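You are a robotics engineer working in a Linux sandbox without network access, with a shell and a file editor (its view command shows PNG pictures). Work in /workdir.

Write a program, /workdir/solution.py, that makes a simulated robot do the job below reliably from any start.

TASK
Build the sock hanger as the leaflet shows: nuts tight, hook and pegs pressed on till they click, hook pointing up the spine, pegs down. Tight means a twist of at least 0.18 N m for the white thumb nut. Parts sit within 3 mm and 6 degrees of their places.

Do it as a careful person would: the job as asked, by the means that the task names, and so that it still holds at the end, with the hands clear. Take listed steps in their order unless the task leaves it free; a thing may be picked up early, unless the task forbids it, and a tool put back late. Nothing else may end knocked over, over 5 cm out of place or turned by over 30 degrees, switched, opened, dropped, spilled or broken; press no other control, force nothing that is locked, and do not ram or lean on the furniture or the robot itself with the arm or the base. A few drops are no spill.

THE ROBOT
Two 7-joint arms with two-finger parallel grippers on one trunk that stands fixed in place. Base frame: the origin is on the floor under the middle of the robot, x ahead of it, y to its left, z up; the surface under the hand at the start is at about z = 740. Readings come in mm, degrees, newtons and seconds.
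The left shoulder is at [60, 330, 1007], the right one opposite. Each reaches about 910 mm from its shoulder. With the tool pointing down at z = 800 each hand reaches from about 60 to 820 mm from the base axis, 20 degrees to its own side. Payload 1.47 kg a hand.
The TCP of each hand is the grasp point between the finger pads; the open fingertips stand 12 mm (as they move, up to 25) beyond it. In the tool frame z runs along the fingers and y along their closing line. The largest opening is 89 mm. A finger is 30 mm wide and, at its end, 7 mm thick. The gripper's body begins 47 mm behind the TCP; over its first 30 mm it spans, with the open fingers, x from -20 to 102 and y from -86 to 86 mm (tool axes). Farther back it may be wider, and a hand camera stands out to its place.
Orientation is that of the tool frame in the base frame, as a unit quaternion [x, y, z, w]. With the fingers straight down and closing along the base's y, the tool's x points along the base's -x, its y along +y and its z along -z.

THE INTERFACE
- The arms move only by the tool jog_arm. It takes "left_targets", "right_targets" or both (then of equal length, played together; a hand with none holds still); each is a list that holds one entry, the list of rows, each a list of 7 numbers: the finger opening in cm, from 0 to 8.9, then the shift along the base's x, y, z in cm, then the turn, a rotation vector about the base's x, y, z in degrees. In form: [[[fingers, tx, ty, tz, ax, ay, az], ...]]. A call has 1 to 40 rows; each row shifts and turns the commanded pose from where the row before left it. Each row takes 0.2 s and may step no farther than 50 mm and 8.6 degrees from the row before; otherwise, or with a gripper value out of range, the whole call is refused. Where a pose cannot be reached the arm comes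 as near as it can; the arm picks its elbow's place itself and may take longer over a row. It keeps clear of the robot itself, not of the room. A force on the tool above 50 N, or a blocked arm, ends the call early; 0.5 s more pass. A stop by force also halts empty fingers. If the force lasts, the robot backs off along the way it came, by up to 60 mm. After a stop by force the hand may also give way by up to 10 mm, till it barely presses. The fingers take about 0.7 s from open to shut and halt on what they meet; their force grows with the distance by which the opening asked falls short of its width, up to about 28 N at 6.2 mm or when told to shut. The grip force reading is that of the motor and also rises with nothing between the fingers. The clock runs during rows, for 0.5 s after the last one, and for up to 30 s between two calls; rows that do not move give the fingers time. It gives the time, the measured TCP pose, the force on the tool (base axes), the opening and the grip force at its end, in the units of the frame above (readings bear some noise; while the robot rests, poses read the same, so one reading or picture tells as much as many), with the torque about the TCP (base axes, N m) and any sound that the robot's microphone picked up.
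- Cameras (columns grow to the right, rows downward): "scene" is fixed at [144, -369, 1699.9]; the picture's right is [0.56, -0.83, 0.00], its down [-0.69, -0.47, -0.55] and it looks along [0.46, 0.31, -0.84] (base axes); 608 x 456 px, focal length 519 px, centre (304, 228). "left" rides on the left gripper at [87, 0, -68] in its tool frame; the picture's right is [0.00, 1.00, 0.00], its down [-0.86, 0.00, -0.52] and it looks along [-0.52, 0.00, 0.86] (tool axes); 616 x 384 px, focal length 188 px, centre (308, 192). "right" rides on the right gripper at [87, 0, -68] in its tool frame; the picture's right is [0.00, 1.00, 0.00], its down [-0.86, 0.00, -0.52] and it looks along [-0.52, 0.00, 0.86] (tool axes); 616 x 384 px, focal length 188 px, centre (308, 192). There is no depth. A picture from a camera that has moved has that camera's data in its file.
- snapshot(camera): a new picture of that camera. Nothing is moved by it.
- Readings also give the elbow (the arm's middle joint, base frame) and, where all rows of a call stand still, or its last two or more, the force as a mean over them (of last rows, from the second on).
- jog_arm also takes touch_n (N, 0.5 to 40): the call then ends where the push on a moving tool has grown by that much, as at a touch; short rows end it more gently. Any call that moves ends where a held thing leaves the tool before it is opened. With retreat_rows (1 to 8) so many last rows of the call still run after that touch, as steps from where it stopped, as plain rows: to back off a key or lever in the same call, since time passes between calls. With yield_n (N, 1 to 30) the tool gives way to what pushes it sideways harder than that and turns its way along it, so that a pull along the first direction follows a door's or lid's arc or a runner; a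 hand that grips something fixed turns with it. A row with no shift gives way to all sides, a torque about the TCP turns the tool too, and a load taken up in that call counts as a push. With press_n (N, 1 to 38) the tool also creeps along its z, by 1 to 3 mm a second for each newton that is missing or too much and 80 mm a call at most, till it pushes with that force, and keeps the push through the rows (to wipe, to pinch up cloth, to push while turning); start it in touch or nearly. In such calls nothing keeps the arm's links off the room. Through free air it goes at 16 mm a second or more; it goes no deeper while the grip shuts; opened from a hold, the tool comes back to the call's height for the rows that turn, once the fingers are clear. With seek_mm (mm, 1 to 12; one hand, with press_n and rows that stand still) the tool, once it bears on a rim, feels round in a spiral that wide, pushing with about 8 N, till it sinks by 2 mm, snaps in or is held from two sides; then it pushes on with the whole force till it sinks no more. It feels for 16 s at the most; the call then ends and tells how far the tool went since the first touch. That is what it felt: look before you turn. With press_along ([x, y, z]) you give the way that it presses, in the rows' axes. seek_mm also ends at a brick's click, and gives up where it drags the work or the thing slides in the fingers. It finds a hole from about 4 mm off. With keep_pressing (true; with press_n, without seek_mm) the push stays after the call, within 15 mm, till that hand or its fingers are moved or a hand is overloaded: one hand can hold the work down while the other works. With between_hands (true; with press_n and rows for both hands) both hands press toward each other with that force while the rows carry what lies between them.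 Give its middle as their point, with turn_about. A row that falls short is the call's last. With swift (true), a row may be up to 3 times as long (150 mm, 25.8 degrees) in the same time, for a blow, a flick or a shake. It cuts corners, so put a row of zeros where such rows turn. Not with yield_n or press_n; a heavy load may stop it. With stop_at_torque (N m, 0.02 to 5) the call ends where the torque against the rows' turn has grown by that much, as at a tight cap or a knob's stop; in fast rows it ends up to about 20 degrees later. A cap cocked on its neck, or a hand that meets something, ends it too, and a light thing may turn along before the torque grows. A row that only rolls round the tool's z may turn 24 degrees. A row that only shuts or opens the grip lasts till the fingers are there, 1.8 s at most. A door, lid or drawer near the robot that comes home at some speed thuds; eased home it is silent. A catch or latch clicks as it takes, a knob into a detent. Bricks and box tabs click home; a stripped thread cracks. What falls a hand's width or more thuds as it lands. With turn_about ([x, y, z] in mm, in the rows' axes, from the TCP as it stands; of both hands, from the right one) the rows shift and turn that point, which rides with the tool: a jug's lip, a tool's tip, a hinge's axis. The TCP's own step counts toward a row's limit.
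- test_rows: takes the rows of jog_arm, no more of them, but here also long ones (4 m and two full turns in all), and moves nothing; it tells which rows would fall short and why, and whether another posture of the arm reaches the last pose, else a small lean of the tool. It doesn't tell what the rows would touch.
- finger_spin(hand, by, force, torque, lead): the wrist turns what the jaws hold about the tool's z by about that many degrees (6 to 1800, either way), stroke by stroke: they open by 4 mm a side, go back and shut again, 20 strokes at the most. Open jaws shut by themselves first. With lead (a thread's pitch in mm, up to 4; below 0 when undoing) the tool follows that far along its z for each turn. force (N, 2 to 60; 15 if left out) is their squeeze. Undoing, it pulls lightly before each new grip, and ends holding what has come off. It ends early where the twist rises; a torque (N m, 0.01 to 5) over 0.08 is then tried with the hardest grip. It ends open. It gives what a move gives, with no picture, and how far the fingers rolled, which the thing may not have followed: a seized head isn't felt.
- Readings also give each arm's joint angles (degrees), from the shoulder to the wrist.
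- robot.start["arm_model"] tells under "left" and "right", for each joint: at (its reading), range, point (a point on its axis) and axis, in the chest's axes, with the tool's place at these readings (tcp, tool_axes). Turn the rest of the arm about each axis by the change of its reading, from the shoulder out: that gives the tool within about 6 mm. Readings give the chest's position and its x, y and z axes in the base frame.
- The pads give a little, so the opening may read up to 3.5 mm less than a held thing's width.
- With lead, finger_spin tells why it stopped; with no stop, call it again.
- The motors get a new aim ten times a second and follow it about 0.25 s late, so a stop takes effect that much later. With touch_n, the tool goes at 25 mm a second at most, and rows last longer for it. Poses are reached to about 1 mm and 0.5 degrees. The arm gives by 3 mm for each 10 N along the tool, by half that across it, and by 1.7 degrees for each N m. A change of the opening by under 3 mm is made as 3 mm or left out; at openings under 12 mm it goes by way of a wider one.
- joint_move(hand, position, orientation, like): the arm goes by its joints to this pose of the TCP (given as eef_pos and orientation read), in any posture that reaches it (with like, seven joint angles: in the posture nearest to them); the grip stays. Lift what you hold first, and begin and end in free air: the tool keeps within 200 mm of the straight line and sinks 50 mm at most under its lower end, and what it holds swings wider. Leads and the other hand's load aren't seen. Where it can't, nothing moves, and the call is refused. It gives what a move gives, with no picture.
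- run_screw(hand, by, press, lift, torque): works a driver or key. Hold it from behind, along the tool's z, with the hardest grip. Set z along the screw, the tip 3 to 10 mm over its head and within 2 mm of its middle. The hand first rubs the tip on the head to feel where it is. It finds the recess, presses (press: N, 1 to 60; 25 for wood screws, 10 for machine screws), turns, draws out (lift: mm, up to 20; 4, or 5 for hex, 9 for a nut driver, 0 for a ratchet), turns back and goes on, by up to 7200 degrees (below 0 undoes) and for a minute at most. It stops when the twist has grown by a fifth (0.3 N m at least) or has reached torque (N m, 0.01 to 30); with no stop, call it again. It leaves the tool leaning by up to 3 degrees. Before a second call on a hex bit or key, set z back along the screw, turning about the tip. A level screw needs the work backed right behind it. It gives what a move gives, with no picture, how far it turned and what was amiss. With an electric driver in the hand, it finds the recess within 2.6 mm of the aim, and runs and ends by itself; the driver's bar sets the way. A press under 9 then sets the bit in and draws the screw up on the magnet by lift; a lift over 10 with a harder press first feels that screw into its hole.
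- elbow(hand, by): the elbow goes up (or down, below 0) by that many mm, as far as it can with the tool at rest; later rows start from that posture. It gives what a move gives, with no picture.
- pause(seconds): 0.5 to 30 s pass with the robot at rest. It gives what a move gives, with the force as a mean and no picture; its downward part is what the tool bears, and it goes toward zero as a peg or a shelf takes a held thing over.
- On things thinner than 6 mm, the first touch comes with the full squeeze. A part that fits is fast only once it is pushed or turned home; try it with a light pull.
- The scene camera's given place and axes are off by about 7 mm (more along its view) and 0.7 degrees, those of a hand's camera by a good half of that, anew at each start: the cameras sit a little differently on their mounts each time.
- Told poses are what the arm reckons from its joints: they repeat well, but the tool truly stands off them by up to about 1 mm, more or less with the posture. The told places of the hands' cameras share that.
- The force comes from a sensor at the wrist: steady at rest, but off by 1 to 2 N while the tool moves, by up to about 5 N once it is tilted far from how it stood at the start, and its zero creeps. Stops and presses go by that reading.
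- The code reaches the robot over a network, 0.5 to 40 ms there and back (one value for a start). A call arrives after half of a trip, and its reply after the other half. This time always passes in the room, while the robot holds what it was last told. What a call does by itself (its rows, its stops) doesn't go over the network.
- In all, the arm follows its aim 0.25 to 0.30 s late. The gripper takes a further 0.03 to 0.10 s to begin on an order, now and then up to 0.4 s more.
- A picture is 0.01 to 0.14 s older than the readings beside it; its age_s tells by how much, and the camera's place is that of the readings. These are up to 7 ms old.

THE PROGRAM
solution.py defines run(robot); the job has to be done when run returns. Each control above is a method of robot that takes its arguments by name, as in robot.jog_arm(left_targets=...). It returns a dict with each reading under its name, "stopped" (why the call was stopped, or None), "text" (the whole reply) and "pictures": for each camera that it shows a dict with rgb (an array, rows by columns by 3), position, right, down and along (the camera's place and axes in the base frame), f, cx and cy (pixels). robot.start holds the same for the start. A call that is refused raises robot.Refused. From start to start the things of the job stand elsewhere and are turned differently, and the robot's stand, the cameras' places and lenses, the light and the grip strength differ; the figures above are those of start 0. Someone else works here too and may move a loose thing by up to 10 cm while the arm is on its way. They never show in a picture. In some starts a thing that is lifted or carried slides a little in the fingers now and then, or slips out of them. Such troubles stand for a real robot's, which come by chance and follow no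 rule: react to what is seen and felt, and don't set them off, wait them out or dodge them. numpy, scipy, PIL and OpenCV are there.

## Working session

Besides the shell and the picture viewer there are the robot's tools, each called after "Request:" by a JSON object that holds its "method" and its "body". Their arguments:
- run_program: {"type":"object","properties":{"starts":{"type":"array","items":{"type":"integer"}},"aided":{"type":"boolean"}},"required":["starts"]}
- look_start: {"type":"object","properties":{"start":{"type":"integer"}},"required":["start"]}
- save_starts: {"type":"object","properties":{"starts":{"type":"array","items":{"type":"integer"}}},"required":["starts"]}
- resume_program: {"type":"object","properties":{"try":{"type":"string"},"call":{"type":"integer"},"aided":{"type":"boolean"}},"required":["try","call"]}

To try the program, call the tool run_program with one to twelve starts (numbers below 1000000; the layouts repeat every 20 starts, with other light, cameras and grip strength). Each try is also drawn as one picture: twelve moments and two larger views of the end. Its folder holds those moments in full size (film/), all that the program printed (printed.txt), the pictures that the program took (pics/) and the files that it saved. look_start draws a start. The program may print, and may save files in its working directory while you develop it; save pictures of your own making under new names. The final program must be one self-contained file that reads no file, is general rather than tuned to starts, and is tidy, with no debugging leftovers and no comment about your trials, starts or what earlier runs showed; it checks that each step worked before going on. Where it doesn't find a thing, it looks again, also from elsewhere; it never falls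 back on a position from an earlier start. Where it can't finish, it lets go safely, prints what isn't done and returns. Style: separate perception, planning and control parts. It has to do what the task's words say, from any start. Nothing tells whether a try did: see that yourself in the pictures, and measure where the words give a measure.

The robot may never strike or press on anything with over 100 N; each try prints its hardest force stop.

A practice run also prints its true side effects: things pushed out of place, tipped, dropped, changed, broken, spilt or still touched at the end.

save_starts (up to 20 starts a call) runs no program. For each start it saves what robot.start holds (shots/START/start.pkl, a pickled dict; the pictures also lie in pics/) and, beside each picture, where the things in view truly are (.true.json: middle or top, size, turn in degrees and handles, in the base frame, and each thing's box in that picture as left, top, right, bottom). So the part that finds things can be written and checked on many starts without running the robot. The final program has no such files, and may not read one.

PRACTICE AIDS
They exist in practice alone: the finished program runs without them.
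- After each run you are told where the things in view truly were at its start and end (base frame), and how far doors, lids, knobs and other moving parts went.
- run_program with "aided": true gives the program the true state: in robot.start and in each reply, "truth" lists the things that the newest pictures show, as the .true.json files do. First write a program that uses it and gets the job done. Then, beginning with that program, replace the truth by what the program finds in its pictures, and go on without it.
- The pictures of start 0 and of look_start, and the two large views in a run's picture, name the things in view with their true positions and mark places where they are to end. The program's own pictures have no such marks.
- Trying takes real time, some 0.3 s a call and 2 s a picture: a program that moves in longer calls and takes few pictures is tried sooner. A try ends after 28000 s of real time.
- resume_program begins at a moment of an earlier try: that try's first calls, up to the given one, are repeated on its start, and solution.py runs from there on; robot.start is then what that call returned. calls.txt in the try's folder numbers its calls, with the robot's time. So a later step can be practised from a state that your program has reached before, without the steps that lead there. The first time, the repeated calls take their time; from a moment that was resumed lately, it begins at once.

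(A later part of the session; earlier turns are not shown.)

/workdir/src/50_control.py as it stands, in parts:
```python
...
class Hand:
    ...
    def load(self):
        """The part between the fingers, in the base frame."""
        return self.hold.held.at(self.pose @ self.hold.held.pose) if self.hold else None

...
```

Request:
{"method": "run_program", "body": {"starts": [44,48,58,57], "aided": true}}

```text
start 44: the program ran to its end; ended at 737 s after 225 calls; force stops 1, the hardest at 65 N; side effects: none; picture: runs/026_start44/film.png
truly, at the start (base frame, mm): white hanger spine middle [597.0, 296.0, 763.0], turned -28.0 degrees; short teal bar middle [522.0, 524.0, 757.0], turned 10.0 degrees; long teal bar middle [613.0, 432.0, 757.0], turned 1.0 degrees; white thumb nut middle [514.0, 84.0, 759.0], turned 128.0 degrees; pink hanger peg middle [802.0, -119.0, 750.0], turned 78.0 degrees; pink hanger peg middle [536.0, -239.0, 754.0], turned -2.0 degrees; pink hanger peg middle [723.0, -78.0, 756.0], turned -8.0 degrees; pink hanger peg middle [727.0, -192.0, 756.0], turned -89.0 degrees; white thumb nut middle [730.0, 149.0, 759.0], turned -119.0 degrees; pink hanger peg middle [645.0, -19.0, 756.0], turned -69.0 degrees; pink hanger peg middle [566.0, -133.0, 756.0], turned -12.0 degrees; pink hanger peg middle [726.0, -288.0, 746.0], turned 107.0 degrees; pink hanger peg middle [468.0, -162.0, 756.0], turned 100.0 degrees; pink hanger peg middle [504.0, -29.0, 756.0], turned -82.0 degrees; pink hanger peg middle [634.0, -209.0, 756.0], turned 12.0 degrees; white hanger hook middle [746.0, 266.0, 758.0], turned -120.0 degrees
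truly, at the end (base frame, mm): white hanger spine middle [622.0, 16.0, 764.0], turned -93.0 degrees; short teal bar middle [642.0, 15.0, 757.0], turned -93.0 degrees; long teal bar middle [554.0, 19.0, 757.0], turned -93.0 degrees; white thumb nut middle [648.0, 15.0, 773.0], turned 101.0 degrees; pink hanger peg middle [803.0, -119.0, 750.0], turned 78.0 degrees; pink hanger peg middle [537.0, -242.0, 754.0], turned -2.0 degrees; pink hanger peg middle [723.0, -78.0, 756.0], turned -8.0 degrees; pink hanger peg middle [727.0, -191.0, 756.0], turned -89.0 degrees; white thumb nut middle [561.0, 19.0, 773.0], turned -180.0 degrees; pink hanger peg middle [644.0, 178.0, 756.0], turned -74.0 degrees; pink hanger peg middle [554.0, -179.0, 756.0], turned -91.0 degrees; pink hanger peg middle [469.0, -162.0, 756.0], turned 100.0 degrees; pink hanger peg middle [615.0, 239.0, 756.0], turned -89.0 degrees; pink hanger peg middle [635.0, -209.0, 756.0], turned 12.0 degrees; white hanger hook middle [746.0, 266.0, 758.0], turned -120.0 degrees; black parts board middle [618.0, 158.0, 745.0], turned -89.0 degrees
bench: the right hand was stopped in row 25 (right hand): the force on the tool passed its limit at 65 N (the readings are from after the stop); the commanded pose is now the measured one
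long bar [0.24, 0.27] [0.0, 0.0, 215.0, -29.0]
nut of the long bar [1.27, -0.13] [1.0, 0.0, 216.0, -88.0]
nut of the short bar [0.39, 0.53] [0.0, 0.0, 194.0, -87.0]
t 737.4 cpu 71

start 48: the program ran to its end; ended at 744 s after 365 calls; force stops 1, the hardest at 82 N; side effects: none; picture: runs/026_start48/film.png
truly, at the start (base frame, mm): white hanger spine middle [649.0, 96.0, 763.0], turned 123.0 degrees; short teal bar middle [542.0, 465.0, 754.0], turned 165.0 degrees; long teal bar middle [615.0, 332.0, 757.0], turned 0.0 degrees; white thumb nut middle [546.0, 255.0, 759.0], turned 22.0 degrees; pink hanger peg middle [765.0, -128.0, 756.0], turned -111.0 degrees; pink hanger peg middle [495.0, -293.0, 756.0], turned -171.0 degrees; pink hanger peg middle [753.0, -218.0, 756.0], turned 18.0 degrees; pink hanger peg middle [714.0, -398.0, 746.0], turned -61.0 degrees; white thumb nut middle [533.0, 5.0, 759.0], turned -135.0 degrees; pink hanger peg middle [643.0, -112.0, 756.0], turned 3.0 degrees; pink hanger peg middle [643.0, -183.0, 756.0], turned -117.0 degrees; pink hanger peg middle [621.0, -241.0, 756.0], turned -90.0 degrees; pink hanger peg middle [582.0, -398.0, 746.0], turned -74.0 degrees; pink hanger peg middle [523.0, -113.0, 756.0], turned 77.0 degrees; pink hanger peg middle [671.0, -330.0, 756.0], turned 98.0 degrees; white hanger hook middle [666.0, 210.0, 758.0], turned -179.0 degrees
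truly, at the end (base frame, mm): white hanger spine middle [662.0, 406.0, 763.0], turned -36.0 degrees; short teal bar middle [630.0, 327.0, 767.0], turned -53.0 degrees; long teal bar middle [602.0, 332.0, 757.0], turned -31.0 degrees; white thumb nut middle [546.0, 255.0, 759.0], turned 22.0 degrees; pink hanger peg middle [495.0, -293.0, 756.0], turned -171.0 degrees; pink hanger peg middle [753.0, -218.0, 756.0], turned 18.0 degrees; pink hanger peg middle [714.0, -398.0, 746.0], turned -61.0 degrees; white thumb nut middle [600.0, 149.0, 759.0], turned 82.0 degrees; pink hanger peg middle [539.0, -211.0, 756.0], turned -60.0 degrees; pink hanger peg middle [643.0, -183.0, 756.0], turned -117.0 degrees; pink hanger peg middle [621.0, -241.0, 756.0], turned -90.0 degrees; pink hanger peg middle [582.0, -398.0, 746.0], turned -74.0 degrees; pink hanger peg middle [671.0, -330.0, 756.0], turned 98.0 degrees; white hanger hook middle [666.0, 210.0, 758.0], turned -179.0 degrees; black parts board middle [615.0, 58.0, 745.0], turned -90.0 degrees
short bar: the left hand was stopped in row 6 (left hand): the held thing left the tool; the commanded pose is now the measured one
long bar: the fingers did not close on the part
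long bar: the left hand was stopped in row 15 (left hand): the held thing left the tool; the commanded pose is now the measured one
long bar: the seat is not to be seen or not free
long bar: the left hand was stopped in row 2 (left hand): the force on the tool passed its limit at 82 N (the readings are from after the stop); the commanded pose is now the measured one
long bar: the fingers did not close on the part
long bar: no part gets to the seat
long bar: the part has shifted in the fingers
long bar: the fingers met something on their way down
long bar: the fingers met something on their way down
long bar: the left hand was stopped in row 5 (left hand): the held thing left the tool; the commanded pose is now the measured one
t 744.4 cpu 237

start 58: the program ran to its end; ended at 700 s after 219 calls; force stops 0; side effects: none; picture: runs/026_start58/film.png
truly, at the start (base frame, mm): white hanger spine middle [440.0, -6.0, 763.0], turned -8.0 degrees; short teal bar middle [523.0, 298.0, 757.0], turned -177.0 degrees; long teal bar middle [565.0, 232.0, 757.0], turned 0.0 degrees; white thumb nut middle [566.0, -22.0, 759.0], turned -22.0 degrees; pink hanger peg middle [705.0, -212.0, 756.0], turned 64.0 degrees; pink hanger peg middle [631.0, -306.0, 756.0], turned -91.0 degrees; pink hanger peg middle [571.0, -512.0, 746.0], turned 61.0 degrees; pink hanger peg middle [415.0, -344.0, 756.0], turned 21.0 degrees; white thumb nut middle [630.0, 24.0, 759.0], turned 33.0 degrees; pink hanger peg middle [499.0, -214.0, 756.0], turned 1.0 degrees; pink hanger peg middle [495.0, -440.0, 754.0], turned -4.0 degrees; pink hanger peg middle [665.0, -504.0, 746.0], turned -177.0 degrees; pink hanger peg middle [687.0, -397.0, 756.0], turned 106.0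 degrees; pink hanger peg middle [391.0, -237.0, 751.0], turned 97.0 degrees; pink hanger peg middle [568.0, -254.0, 756.0], turned -56.0 degrees; white hanger hook middle [586.0, -117.0, 758.0], turned 68.0 degrees
truly, at the end (base frame, mm): white hanger spine middle [564.0, 2.0, 764.0], turned -92.0 degrees; short teal bar middle [583.0, 1.0, 757.0], turned -92.0 degrees; long teal bar middle [495.0, 4.0, 757.0], turned -92.0 degrees; white thumb nut middle [502.0, 4.0, 773.0], turned -37.0 degrees; pink hanger peg middle [706.0, -212.0, 756.0], turned 64.0 degrees; pink hanger peg middle [631.0, -306.0, 756.0], turned -91.0 degrees; pink hanger peg middle [571.0, -512.0, 746.0], turned 61.0 degrees; pink hanger peg middle [416.0, -344.0, 756.0], turned 21.0 degrees; white thumb nut middle [590.0, 1.0, 773.0], turned -18.0 degrees; pink hanger peg middle [500.0, -214.0, 756.0], turned 1.0 degrees; pink hanger peg middle [495.0, -442.0, 754.0], turned -5.0 degrees; pink hanger peg middle [665.0, -504.0, 746.0], turned -177.0 degrees; pink hanger peg middle [688.0, -397.0, 756.0], turned 106.0 degrees; pink hanger peg middle [390.0, -237.0, 751.0], turned 97.0 degrees; pink hanger peg middle [569.0, -254.0, 756.0], turned -56.0 degrees; white hanger hook middle [661.0, -90.0, 758.0], turned -135.0 degrees
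long bar [0.16, 0.27] [0.0, 0.0, 124.0, 186.0]
nut of the long bar [0.02, -0.01] [0.0, 0.0, 54.0, 187.0]
nut of the short bar [-0.08, -0.03] [0.0, 0.0, 55.0, 74.0]
t 700.5 cpu 78

start 57: the program ran to its end; ended at 715 s after 222 calls; force stops 0; side effects: none; picture: runs/026_start57/film.png
truly, at the start (base frame, mm): white hanger spine middle [438.0, 252.0, 763.0], turned -179.0 degrees; short teal bar middle [414.0, 531.0, 757.0], turned 18.0 degrees; long teal bar middle [465.0, 432.0, 757.0], turned 0.0 degrees; white thumb nut middle [332.0, 147.0, 759.0], turned 30.0 degrees; pink hanger peg middle [615.0, 201.0, 756.0], turned 44.0 degrees; pink hanger peg middle [472.0, -286.0, 746.0], turned -37.0 degrees; pink hanger peg middle [576.0, -321.0, 746.0], turned -133.0 degrees; pink hanger peg middle [521.0, -173.0, 756.0], turned 91.0 degrees; white thumb nut middle [350.0, 242.0, 759.0], turned 163.0 degrees; pink hanger peg middle [421.0, -20.0, 756.0], turned -97.0 degrees; pink hanger peg middle [387.0, -217.0, 756.0], turned 22.0 degrees; pink hanger peg middle [309.0, -133.0, 756.0], turned -63.0 degrees; pink hanger peg middle [391.0, -126.0, 756.0], turned -100.0 degrees; pink hanger peg middle [313.0, -36.0, 756.0], turned -5.0 degrees; pink hanger peg middle [528.0, -224.0, 756.0], turned -91.0 degrees; white hanger hook middle [516.0, 85.0, 758.0], turned 132.0 degrees
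truly, at the end (base frame, mm): white hanger spine middle [456.0, -1.0, 764.0], turned -87.0 degrees; short teal bar middle [476.0, 0.0, 757.0], turned -87.0 degrees; long teal bar middle [388.0, -4.0, 757.0], turned -88.0 degrees; white thumb nut middle [394.0, -4.0, 773.0], turned -34.0 degrees; pink hanger peg middle [616.0, 201.0, 756.0], turned 44.0 degrees; pink hanger peg middle [472.0, -286.0, 746.0], turned -37.0 degrees; pink hanger peg middle [576.0, -321.0, 746.0], turned -133.0 degrees; pink hanger peg middle [522.0, -173.0, 756.0], turned 91.0 degrees; white thumb nut middle [482.0, 1.0, 773.0], turned -127.0 degrees; pink hanger peg middle [556.0, -75.0, 756.0], turned -91.0 degrees; pink hanger peg middle [387.0, -217.0, 756.0], turned 22.0 degrees; pink hanger peg middle [305.0, -133.0, 754.0], turned -59.0 degrees; pink hanger peg middle [512.0, 164.0, 756.0], turned -90.0 degrees; pink hanger peg middle [313.0, -36.0, 756.0], turned -5.0 degrees; pink hanger peg middle [528.0, -224.0, 756.0], turned -91.0 degrees; white hanger hook middle [556.0, 90.0, 758.0], turned -45.0 degrees
long bar [-0.23, -0.7] [0.0, -1.0, 119.0, 252.0]
nut of the long bar [-0.82, -0.65] [-1.0, -1.0, 53.0, 250.0]
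nut of the short bar [-0.38, -0.66] [0.0, -1.0, 53.0, -40.0]
t 714.6 cpu 67
```

```bash
cd /workdir; head -8 runs/026_start44/trace.txt | sed -E 's/ +/ /g' | cut -c1-170; python - <<'EOF'
import pickle,numpy as np
r=pickle.load(open('/workdir/shots/44/start.pkl','rb')); print(r['right_eef_pos'],r['right_joint angles'],r['right_elbow'])
EOF
n=$(grep -n "> build ( long bar" runs/026_start48/trace.txt | head -1 | cut -d: -f1); sed -n "$n,\$p" runs/026_start48/trace.txt | sed -E 's/ q \[[^]]*\]//; s/ +/ /g; s/\(left hand\): //; s/; the commanded.*//' | grep -v "aim_at\|< examine  -> None$\|> examine\|! put_in\|! take\|< take\|> take\|< grasp\|resting_place\|feel_toward\|< lay_down\|< recover\|swing_to\|joint_move" | awk '!/jog_arm/ || /stopped|thud/' | cut -c1-170 | head -64
```

```text
 0.0 > prepare ()
 5.4 #1 jog_arm left 24 [489.5,280.7,990.4] F [0.5,-0.3,0.3] w 0.0 q [32,-9,-24,122,-4,66,10] 
 10.8 #2 jog_arm right 40 [355.9,-455.0,1099.8] F [-0.4,-1.3,-1.7] w 0.0 q [-10,-30,-14,122,1,88,2] stopped in row 25 (right hand): the force on the tool passed its limit
 10.8 ! prepare the right hand was stopped in row 25 (right hand): the force on the tool passed its limit at 65 N (the readings are from after the stop); the commanded po
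 10.8 > prepare ()
 11.8 #3 jog_arm left 2 [490.1,279.0,989.5] F [0.2,0.1,0.2] w 0.0 q [32,-8,-24,122,-4,66,10] 
 15.1 #4 jog_arm right 13 [491.0,-278.8,990.5] F [0.5,0.2,-0.1] w 0.0 q [-3,-8,9,122,1,66,6] 
 16.3 #5 jog_arm left 3 [463.2,284.4,1002.5] F [0.3,0.0,0.2] w 0.0 q [29,-26,-20,139,-14,52,18] 
[391.3, -554.6, 1099.9] [-42.5, -15.0, 7.1, 110.6, 1.8, 84.2, 144.2] [45.9, -307.8, 1303.8]
 247.5 > build ( long bar)
 247.5 = next_part ( long bar [604.0,-12.0,750.3,-89.6] ) -> (<peg [521,-112,756] y78 t0> None) 
 255.5 #127 picture 34 right
 255.5 scene frame[0.3,1.1,-0.0] err[0.5,0.4,0.8,0.2]tt0 play[0.0]
 255.5 < examine -> None <peg [523,-112,756] y77 t0> err[-0.4,1.4,0.3,0.5]tt0 agr0.77
 255.5 > grasp (right <hold right g0 [510.2,-108.8,777.1]f-13p0 c6.0 relay>)
 261.5 > lay_down ( right [522.70,-111.59,755.95])
 268.7 > set_down (right [696.4,-146.1,776.8]f120p-0)
 271.8 #136 jog_arm right 7 {'touch_n': 2.5} [696.6,-146.5,777.4] F [-0.3,0.0,0.3] w 18.7 stopped in row 7 (right hand): the force on the tool changed by as much as was a
 271.8 < set_down -> 0.60 
 273.9 = next_part ( long bar [604.0,-12.0,750.3,-89.6] ) -> (<long [615,332,757] y0 t0> [543.5,-12.9,750.3,-88.8]) 
 282.7 #143 picture 35 left
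 282.7 < examine -> None <long [614,331,757] y0 t0> err[-0.5,-0.6,0.3,0.2]tt0 agr0.82
 282.7 > grasp (left <hold left g0 [614.4,337.4,783.6]f0p0 c-0.6 fits>)
 288.5 ! grasp the fingers did not close on the part
 288.5 ! build the fingers did not close on the part
 288.5 > recover ()
 289.6 #149 picture 36 left
 289.6 scene -<long [614,331,757] y0 t0>
 289.6 > build ( long bar)
 289.6 = next_part ( long bar [604.0,-12.0,750.3,-89.6] ) -> (None None) 
 289.6 > search_for ( long)
 293.0 #151 picture 37 left
 293.0 scene +<long [608,413,757] y1 t0> err[-2.3,-0.2,0.3,-0.3]tt0
 293.0 < search_for -> None 
 293.0 = next_part ( long bar [604.0,-12.0,750.3,-89.6] ) -> (<long [608,413,757] y1 t0> [543.5,-12.9,750.3,-88.8]) 
 296.2 #153 picture 38 left
 296.2 < examine -> None <long [609,412,757] y1 t0> err[-0.5,-1.0,0.3,-0.2]tt0 agr0.81
 296.2 > grasp (left <hold left g0 [609.4,418.0,783.6]f1p0 c-0.6 fits>)
 301.7 > put_in ( left long bar)
 301.7 > line_up ( left long bar)
 305.2 #158 jog_arm left 15 [544.5,-12.8,822.1] F [0.3,0.2,-0.5] w 0.0 stopped in row 15 the held thing left the tool
 305.2 ! line_up the left hand was stopped in row 15 the held thing left the tool
 305.2 ! build the left hand was stopped in row 15 the held thing left the tool
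 305.2 > recover ()
 305.2 #159 picture 39 left
 305.2 scene frame[-1.2,-0.4,-0.7] err[-1.7,-0.1,0.8,-0.5]tt0 play[-0.0]
 305.2 > build ( long bar)
 305.2 = next_part ( long bar [604.0,-12.0,750.3,-89.6] ) -> (None None) 
 305.2 > search_for ( long)
 310.1 #161 picture 40 left
 312.8 #163 picture 41 left
 312.8 scene +<long [537,-14,757] y-82 t0> err[-1.2,-0.5,-6.7,0.6]tt9
 312.8 < search_for -> None 
 312.8 = next_part ( long bar [604.0,-12.0,750.3,-89.6] ) -> (<long [537,-14,757] y-82 t0> [542.3,-12.6,750.3,-89.5]) 
 320.4 #167 picture 42 left
 320.4 scene frame[0.1,-0.3,0.1] err[-1.7,-0.4,0.8,-0.5]tt0 play[-0.1]
 324.1 #169 picture 43 left
 327.9 #171 picture 44 left
 327.9 = find_attitude ( <long [537,-14,763] y-82 t8> ( )) -> True merit1.46
 327.9 < examine -> None <long [537,-14,763] y-82 t8> err[-1.0,0.1,-1.3,0.5]tt9 agr0.62
 335.4 #173 picture 45 left
 335.4 scene frame[-0.1,0.3,0.1] err[-1.7,-0.1,0.8,-0.3]tt0 play[-0.2]
 335.4 < examine -> None <long [537,-14,763] y-82 t8> err[-1.3,0.1,-1.3,0.6]tt9 agr0.71
 335.4 > grasp (left <hold left g0 [542.0,-13.1,789.7]f-82p0 c6.7 relay>)
 341.6 > lay_down ( left [542.26,-12.57,750.35])
 344.9 > set_down (left [618.3,350.0,783.9]f-30p-1)
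 347.0 #180 jog_arm left 7 {'touch_n': 2.5} [618.1,350.0,790.0] F [0.2,0.2,-0.2] w 18.7 stopped in row 3 the force on the tool changed by as much as was asked
 347.0 < set_down -> 6.05 
 349.1 = next_part ( long bar [604.0,-12.0,750.3,-89.6] ) -> (<long [615,345,757] y-30 t0> [542.3,-12.8,750.3,-89.3]) 
 350.2 #184 picture 46 left
 350.2 < examine -> None <long [613,346,757] y-30 t0> err[-3.3,0.3,-6.7,-0.3]tt8 agr0.47
 350.2 > grasp (left <hold left g0 [615.8,351.5,783.6]f-30p0 c-0.6 fits>)
 356.3 > put_in ( left long bar)
```

```bash
cd /workdir; cat build.sh; wc -l src/*.py; cat src/00_head.py src/10_robot.py
```

```text
#!/bin/bash
cd /workdir; cat src/*.py > solution.py
[ "$1" = dbg ] && cat dbg_tail.py >> solution.py
[ -n "$2" ] && echo "$2" >> solution.py
python3 -c "import solution" && wc -l solution.py
   100 src/00_head.py
   139 src/10_robot.py
   229 src/20_parts.py
   697 src/30_perception.py
   461 src/40_planning.py
   231 src/50_control.py
   386 src/60_job.py
  2243 total
"""Builds the sock hanger of the leaflet: spine, two bars, two nuts, hook, ten pegs.

Lengths are in mm, angles in degrees, poses are 4x4 matrices in the base frame.
The file runs from geometry and part models over perception, planning and control to the job itself.
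"""
from collections import namedtuple
from contextlib import contextmanager, suppress
from copy import copy
from dataclasses import dataclass, replace
from functools import cache, partial
from itertools import product

import cv2
import numpy as np
from scipy.optimize import least_squares
from scipy.spatial import ConvexHull, cKDTree
from scipy.spatial.transform import Rotation


class Setback(Exception):
    """A step didn't go as planned; the job looks again and tries anew."""


class Refusal(Setback):
    """The robot refused a call, and nothing has moved."""


# ======================================================================================================
# Geometry
# ======================================================================================================

UP = np.array([0.0, 0.0, 1.0])


def pose_of(position, rotation=np.eye(3)):
    pose = np.eye(4)
    pose[:3, :3], pose[:3, 3] = rotation, position
    return pose


def shifted(x=0.0, y=0.0, z=0.0):
    return pose_of((x, y, z))


def turned(axis, angle):
    return pose_of((0, 0, 0), Rotation.from_euler(axis, angle, degrees=True).as_matrix())


def level(x, y, z, yaw):
    return shifted(x, y, z) @ turned('z', yaw)


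def twisted(twist):
    return pose_of(twist[:3], Rotation.from_rotvec(twist[3:]).as_matrix())


def nudged(pose, step):
    """The pose shifted and turned about its own origin, both in base axes."""
    return pose_of(pose[:3, 3] + step[:3], Rotation.from_rotvec(step[3:]).as_matrix() @ pose[:3, :3])


def inverse(pose):
    return pose_of(-pose[:3, :3].T @ pose[:3, 3], pose[:3, :3].T)


def apply(pose, points):
    return np.asarray(points, float) @ pose[:3, :3].T + pose[:3, 3]


def unit(vector):
    return vector / max(np.linalg.norm(vector), 1e-9)


def angle_between(a, b):
    return float(np.degrees(np.arccos(np.clip(unit(a) @ unit(b), -1, 1))))


def bearing(vector):
    return float(np.degrees(np.arctan2(vector[1], vector[0])))


def direction(angle):
    return np.array([np.cos(np.radians(angle)), np.sin(np.radians(angle)), 0.0])


def wrapped(angle):
    return (angle + 180) % 360 - 180


def yaw_of(pose):
    return wrapped(bearing(pose[:3, 1]) - 90)


def tilt_of(pose):
    return angle_between(pose[:3, 2], UP)


def gap(a, b):
    """The distance of two points as seen from above."""
    return float(np.hypot(a[0] - b[0], a[1] - b[1]))


# ======================================================================================================
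# The robot's build
# ======================================================================================================

SIDE = {'left': 1, 'right': -1}
SHOULDER = {name: np.array([60.0, 330.0 * side, 1007.0]) for name, side in SIDE.items()}
UPPER_ARM, FOREARM, FOREARM_KINK, FOREARM_BULGE = 297.6, 351.2, 12.7, 112.0
WRIST_BEHIND, WRIST_ASIDE = 247.0, 76.0
CAMERA = pose_of((87, 0, -68), np.array([(0, 1, 0), (-0.856, 0, -0.517), (-0.517, 0, 0.856)]).T)
FINGER_HALF_WIDTH, FINGER_THICKNESS = 15.0, 7.0
FINGER_BOXES = 8                # so many of the gripper's boxes make up the fingers
TABLE_Z = 740.0


def fingertip(opening):
    """How far the fingertips stand beyond the TCP; they swing on an arc."""
    return float(np.sqrt(54.7 ** 2 - (opening / 2 - 9) ** 2) - 29.4)


def gripper_boxes(opening):
    """Rows of (low corner, high corner) in the tool frame: fingers, knuckles, body, camera."""
    half, tip = opening / 2, fingertip(opening)
    boxes = []
    for y0, y1, z0, z1 in ((0, FINGER_THICKNESS, -40, 0), (0, 13, -50, -18), (0, 24, -60, -42), (0, 40, -75, -54)):
        for side in (-1, 1):
            ys = sorted((side * (half + y0), side * (half + y1)))
            boxes.append(((-FINGER_HALF_WIDTH, ys[0], tip + z0), (FINGER_HALF_WIDTH, ys[1], tip + z1)))
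    boxes += [((-20, -65, -80), (20, 65, -47)), ((-45, -65, -300), (45, 65, -80)), ((20, -30, -105), (104, 30, -47))]
    return np.array(boxes, float)


def corners_of(box):
    return np.array(list(product(*box.T)))


@cache
def gripper_skin(opening):
    """Points on the edges of the gripper's boxes, closest on the fingertips, in the tool frame."""
    points = []
    for low, high in gripper_boxes(opening):
        spacing = 4 if high[2] == fingertip(opening) else 14
        for axis in range(3):
            ticks = list(zip(low, high))
            ticks[axis] = np.linspace(low[axis], high[axis], 2 + int((high[axis] - low[axis]) / spacing))
            points += product(*ticks)
    return np.unique(points, axis=0)


class Stance(namedtuple('Stance', 'position facing pitch')):
    """A tool pose whose closing line is level.

    The camera stands out in the direction `facing`; `pitch` swings the fingers from straight down toward it.
    """

    @property
    def pose(self):
        return shifted(*self.position) @ turned('z', self.facing) @ turned('x', 180) @ turned('y', self.pitch)

    @classmethod
    def placing(cls, tool_point, at, facing, pitch=0.0):
        """The stance in which a point of the tool frame comes to lie at `at`."""
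        return cls(np.asarray(at, float) - apply(cls((0, 0, 0), facing, pitch).pose, tool_point), facing, pitch)

    @classmethod
    def near(cls, pose):
        facing = bearing(pose[:3, 1]) + 90
        return cls(pose[:3, 3].copy(), facing, bearing((-pose[2, 2], pose[:3, 2] @ direction(facing))))

    def moved(self, step):
        return self._replace(position=self.position + np.asarray(step, float))

    def raised(self, height):
        return self.moved(UP * height)


def heading(hand, position):
    return bearing(position - SHOULDER[hand])


def wrist_roll(hand, stance):
    """About how far the last joint is from the middle of its range, counterclockwise from above."""
    return wrapped(stance.facing - heading(hand, stance.position))


Posture = namedtuple('Posture', 'wrist spare twist bend roll')


def posture(hand, stance):
    """The arm with its elbow up: where the wrist is, the reach to spare, and the wrist's three angles."""
    pose = stance.pose
    back, root = -pose[:3, 2], apply(pose, (0, 0, -WRIST_BEHIND))
    forearm = SHOULDER[hand] - root
    for _ in range(3):
        aside = unit(forearm - (forearm @ back) * back)
        wrist = root + WRIST_ASIDE * aside
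        line = SHOULDER[hand] - wrist
        span = np.linalg.norm(line)
        cosine = (FOREARM ** 2 + span ** 2 - UPPER_ARM ** 2) / (2 * FOREARM * span)
        slope = np.arcsin(line[2] / span) + np.arccos(np.clip(cosine, -1, 1)) + np.radians(FOREARM_KINK)
        forearm = direction(bearing(line)) * np.cos(slope) + UP * np.sin(slope)
    twist = angle_between(np.cross(forearm, back), direction(bearing(line) - 90))
    return Posture(wrist, UPPER_ARM + FOREARM - span, twist, angle_between(forearm, back),
                   -bearing(-aside @ pose[:3, :2] * (1, -1)))


def strain(hand, stance):
    """Zero where the arm takes the stance with ease, one at the limit of its joints or near the other arm."""
    arm = posture(hand, stance)
    return max(0, (30 - arm.spare) / 22, (arm.twist - 60) / 25, (35 - arm.bend) / 23, (abs(arm.roll) - 110) / 40,
               (240 - gap(arm.wrist, SHOULDER[hand])) / 80, (-150 - stance.position[1] * SIDE[hand]) / 50)


def tool_pose(model, angles):
    """Where the robot's own model of an arm has the tool at these joint angles, from the chest."""
    pose = np.eye(4)
    for point, axis, change in zip(np.array(model['point']), np.array(model['axis']), np.subtract(angles, model['at'])):
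        pose = pose @ nudged(shifted(*point), np.r_[0, 0, 0, axis * np.radians(change)]) @ shifted(*-point)
    return pose @ pose_of(model['tcp'], np.transpose(model['tool_axes']))


def joints_for(hand, model, stance, swivel):
    """The joint angles for the stance, with the third one, which swings the elbow sideways, at `swivel`."""
    goal = shifted(z=-SHOULDER[hand][2]) @ stance.pose

    def miss(others):
        error = inverse(goal) @ tool_pose(model, np.insert(others, 2, swivel))
        return np.r_[error[:3, 3], 200 * Rotation.from_matrix(error[:3, :3]).as_rotvec()]

    guess = (-SIDE[hand] * heading(hand, stance.position), 25, 105, 0, 50, SIDE[hand] * posture(hand, stance).roll)
    return np.insert(least_squares(miss, guess).x, 2, swivel)


def easy_joints(hand, model, stance):
    """The joint angles for the stance with the elbow up and, unless the upper arm leans back, a little inward."""
    _, lean, *_, roll = joints_for(hand, model, stance, 0)
    taken_along = -np.clip(lean, -40, 40) / 200 * roll      # a rolling tool takes the elbow along by so much
    return joints_for(hand, model, stance, np.interp(lean, (-30, -15, -7), (-6, -12, -25)) + taken_along)
```

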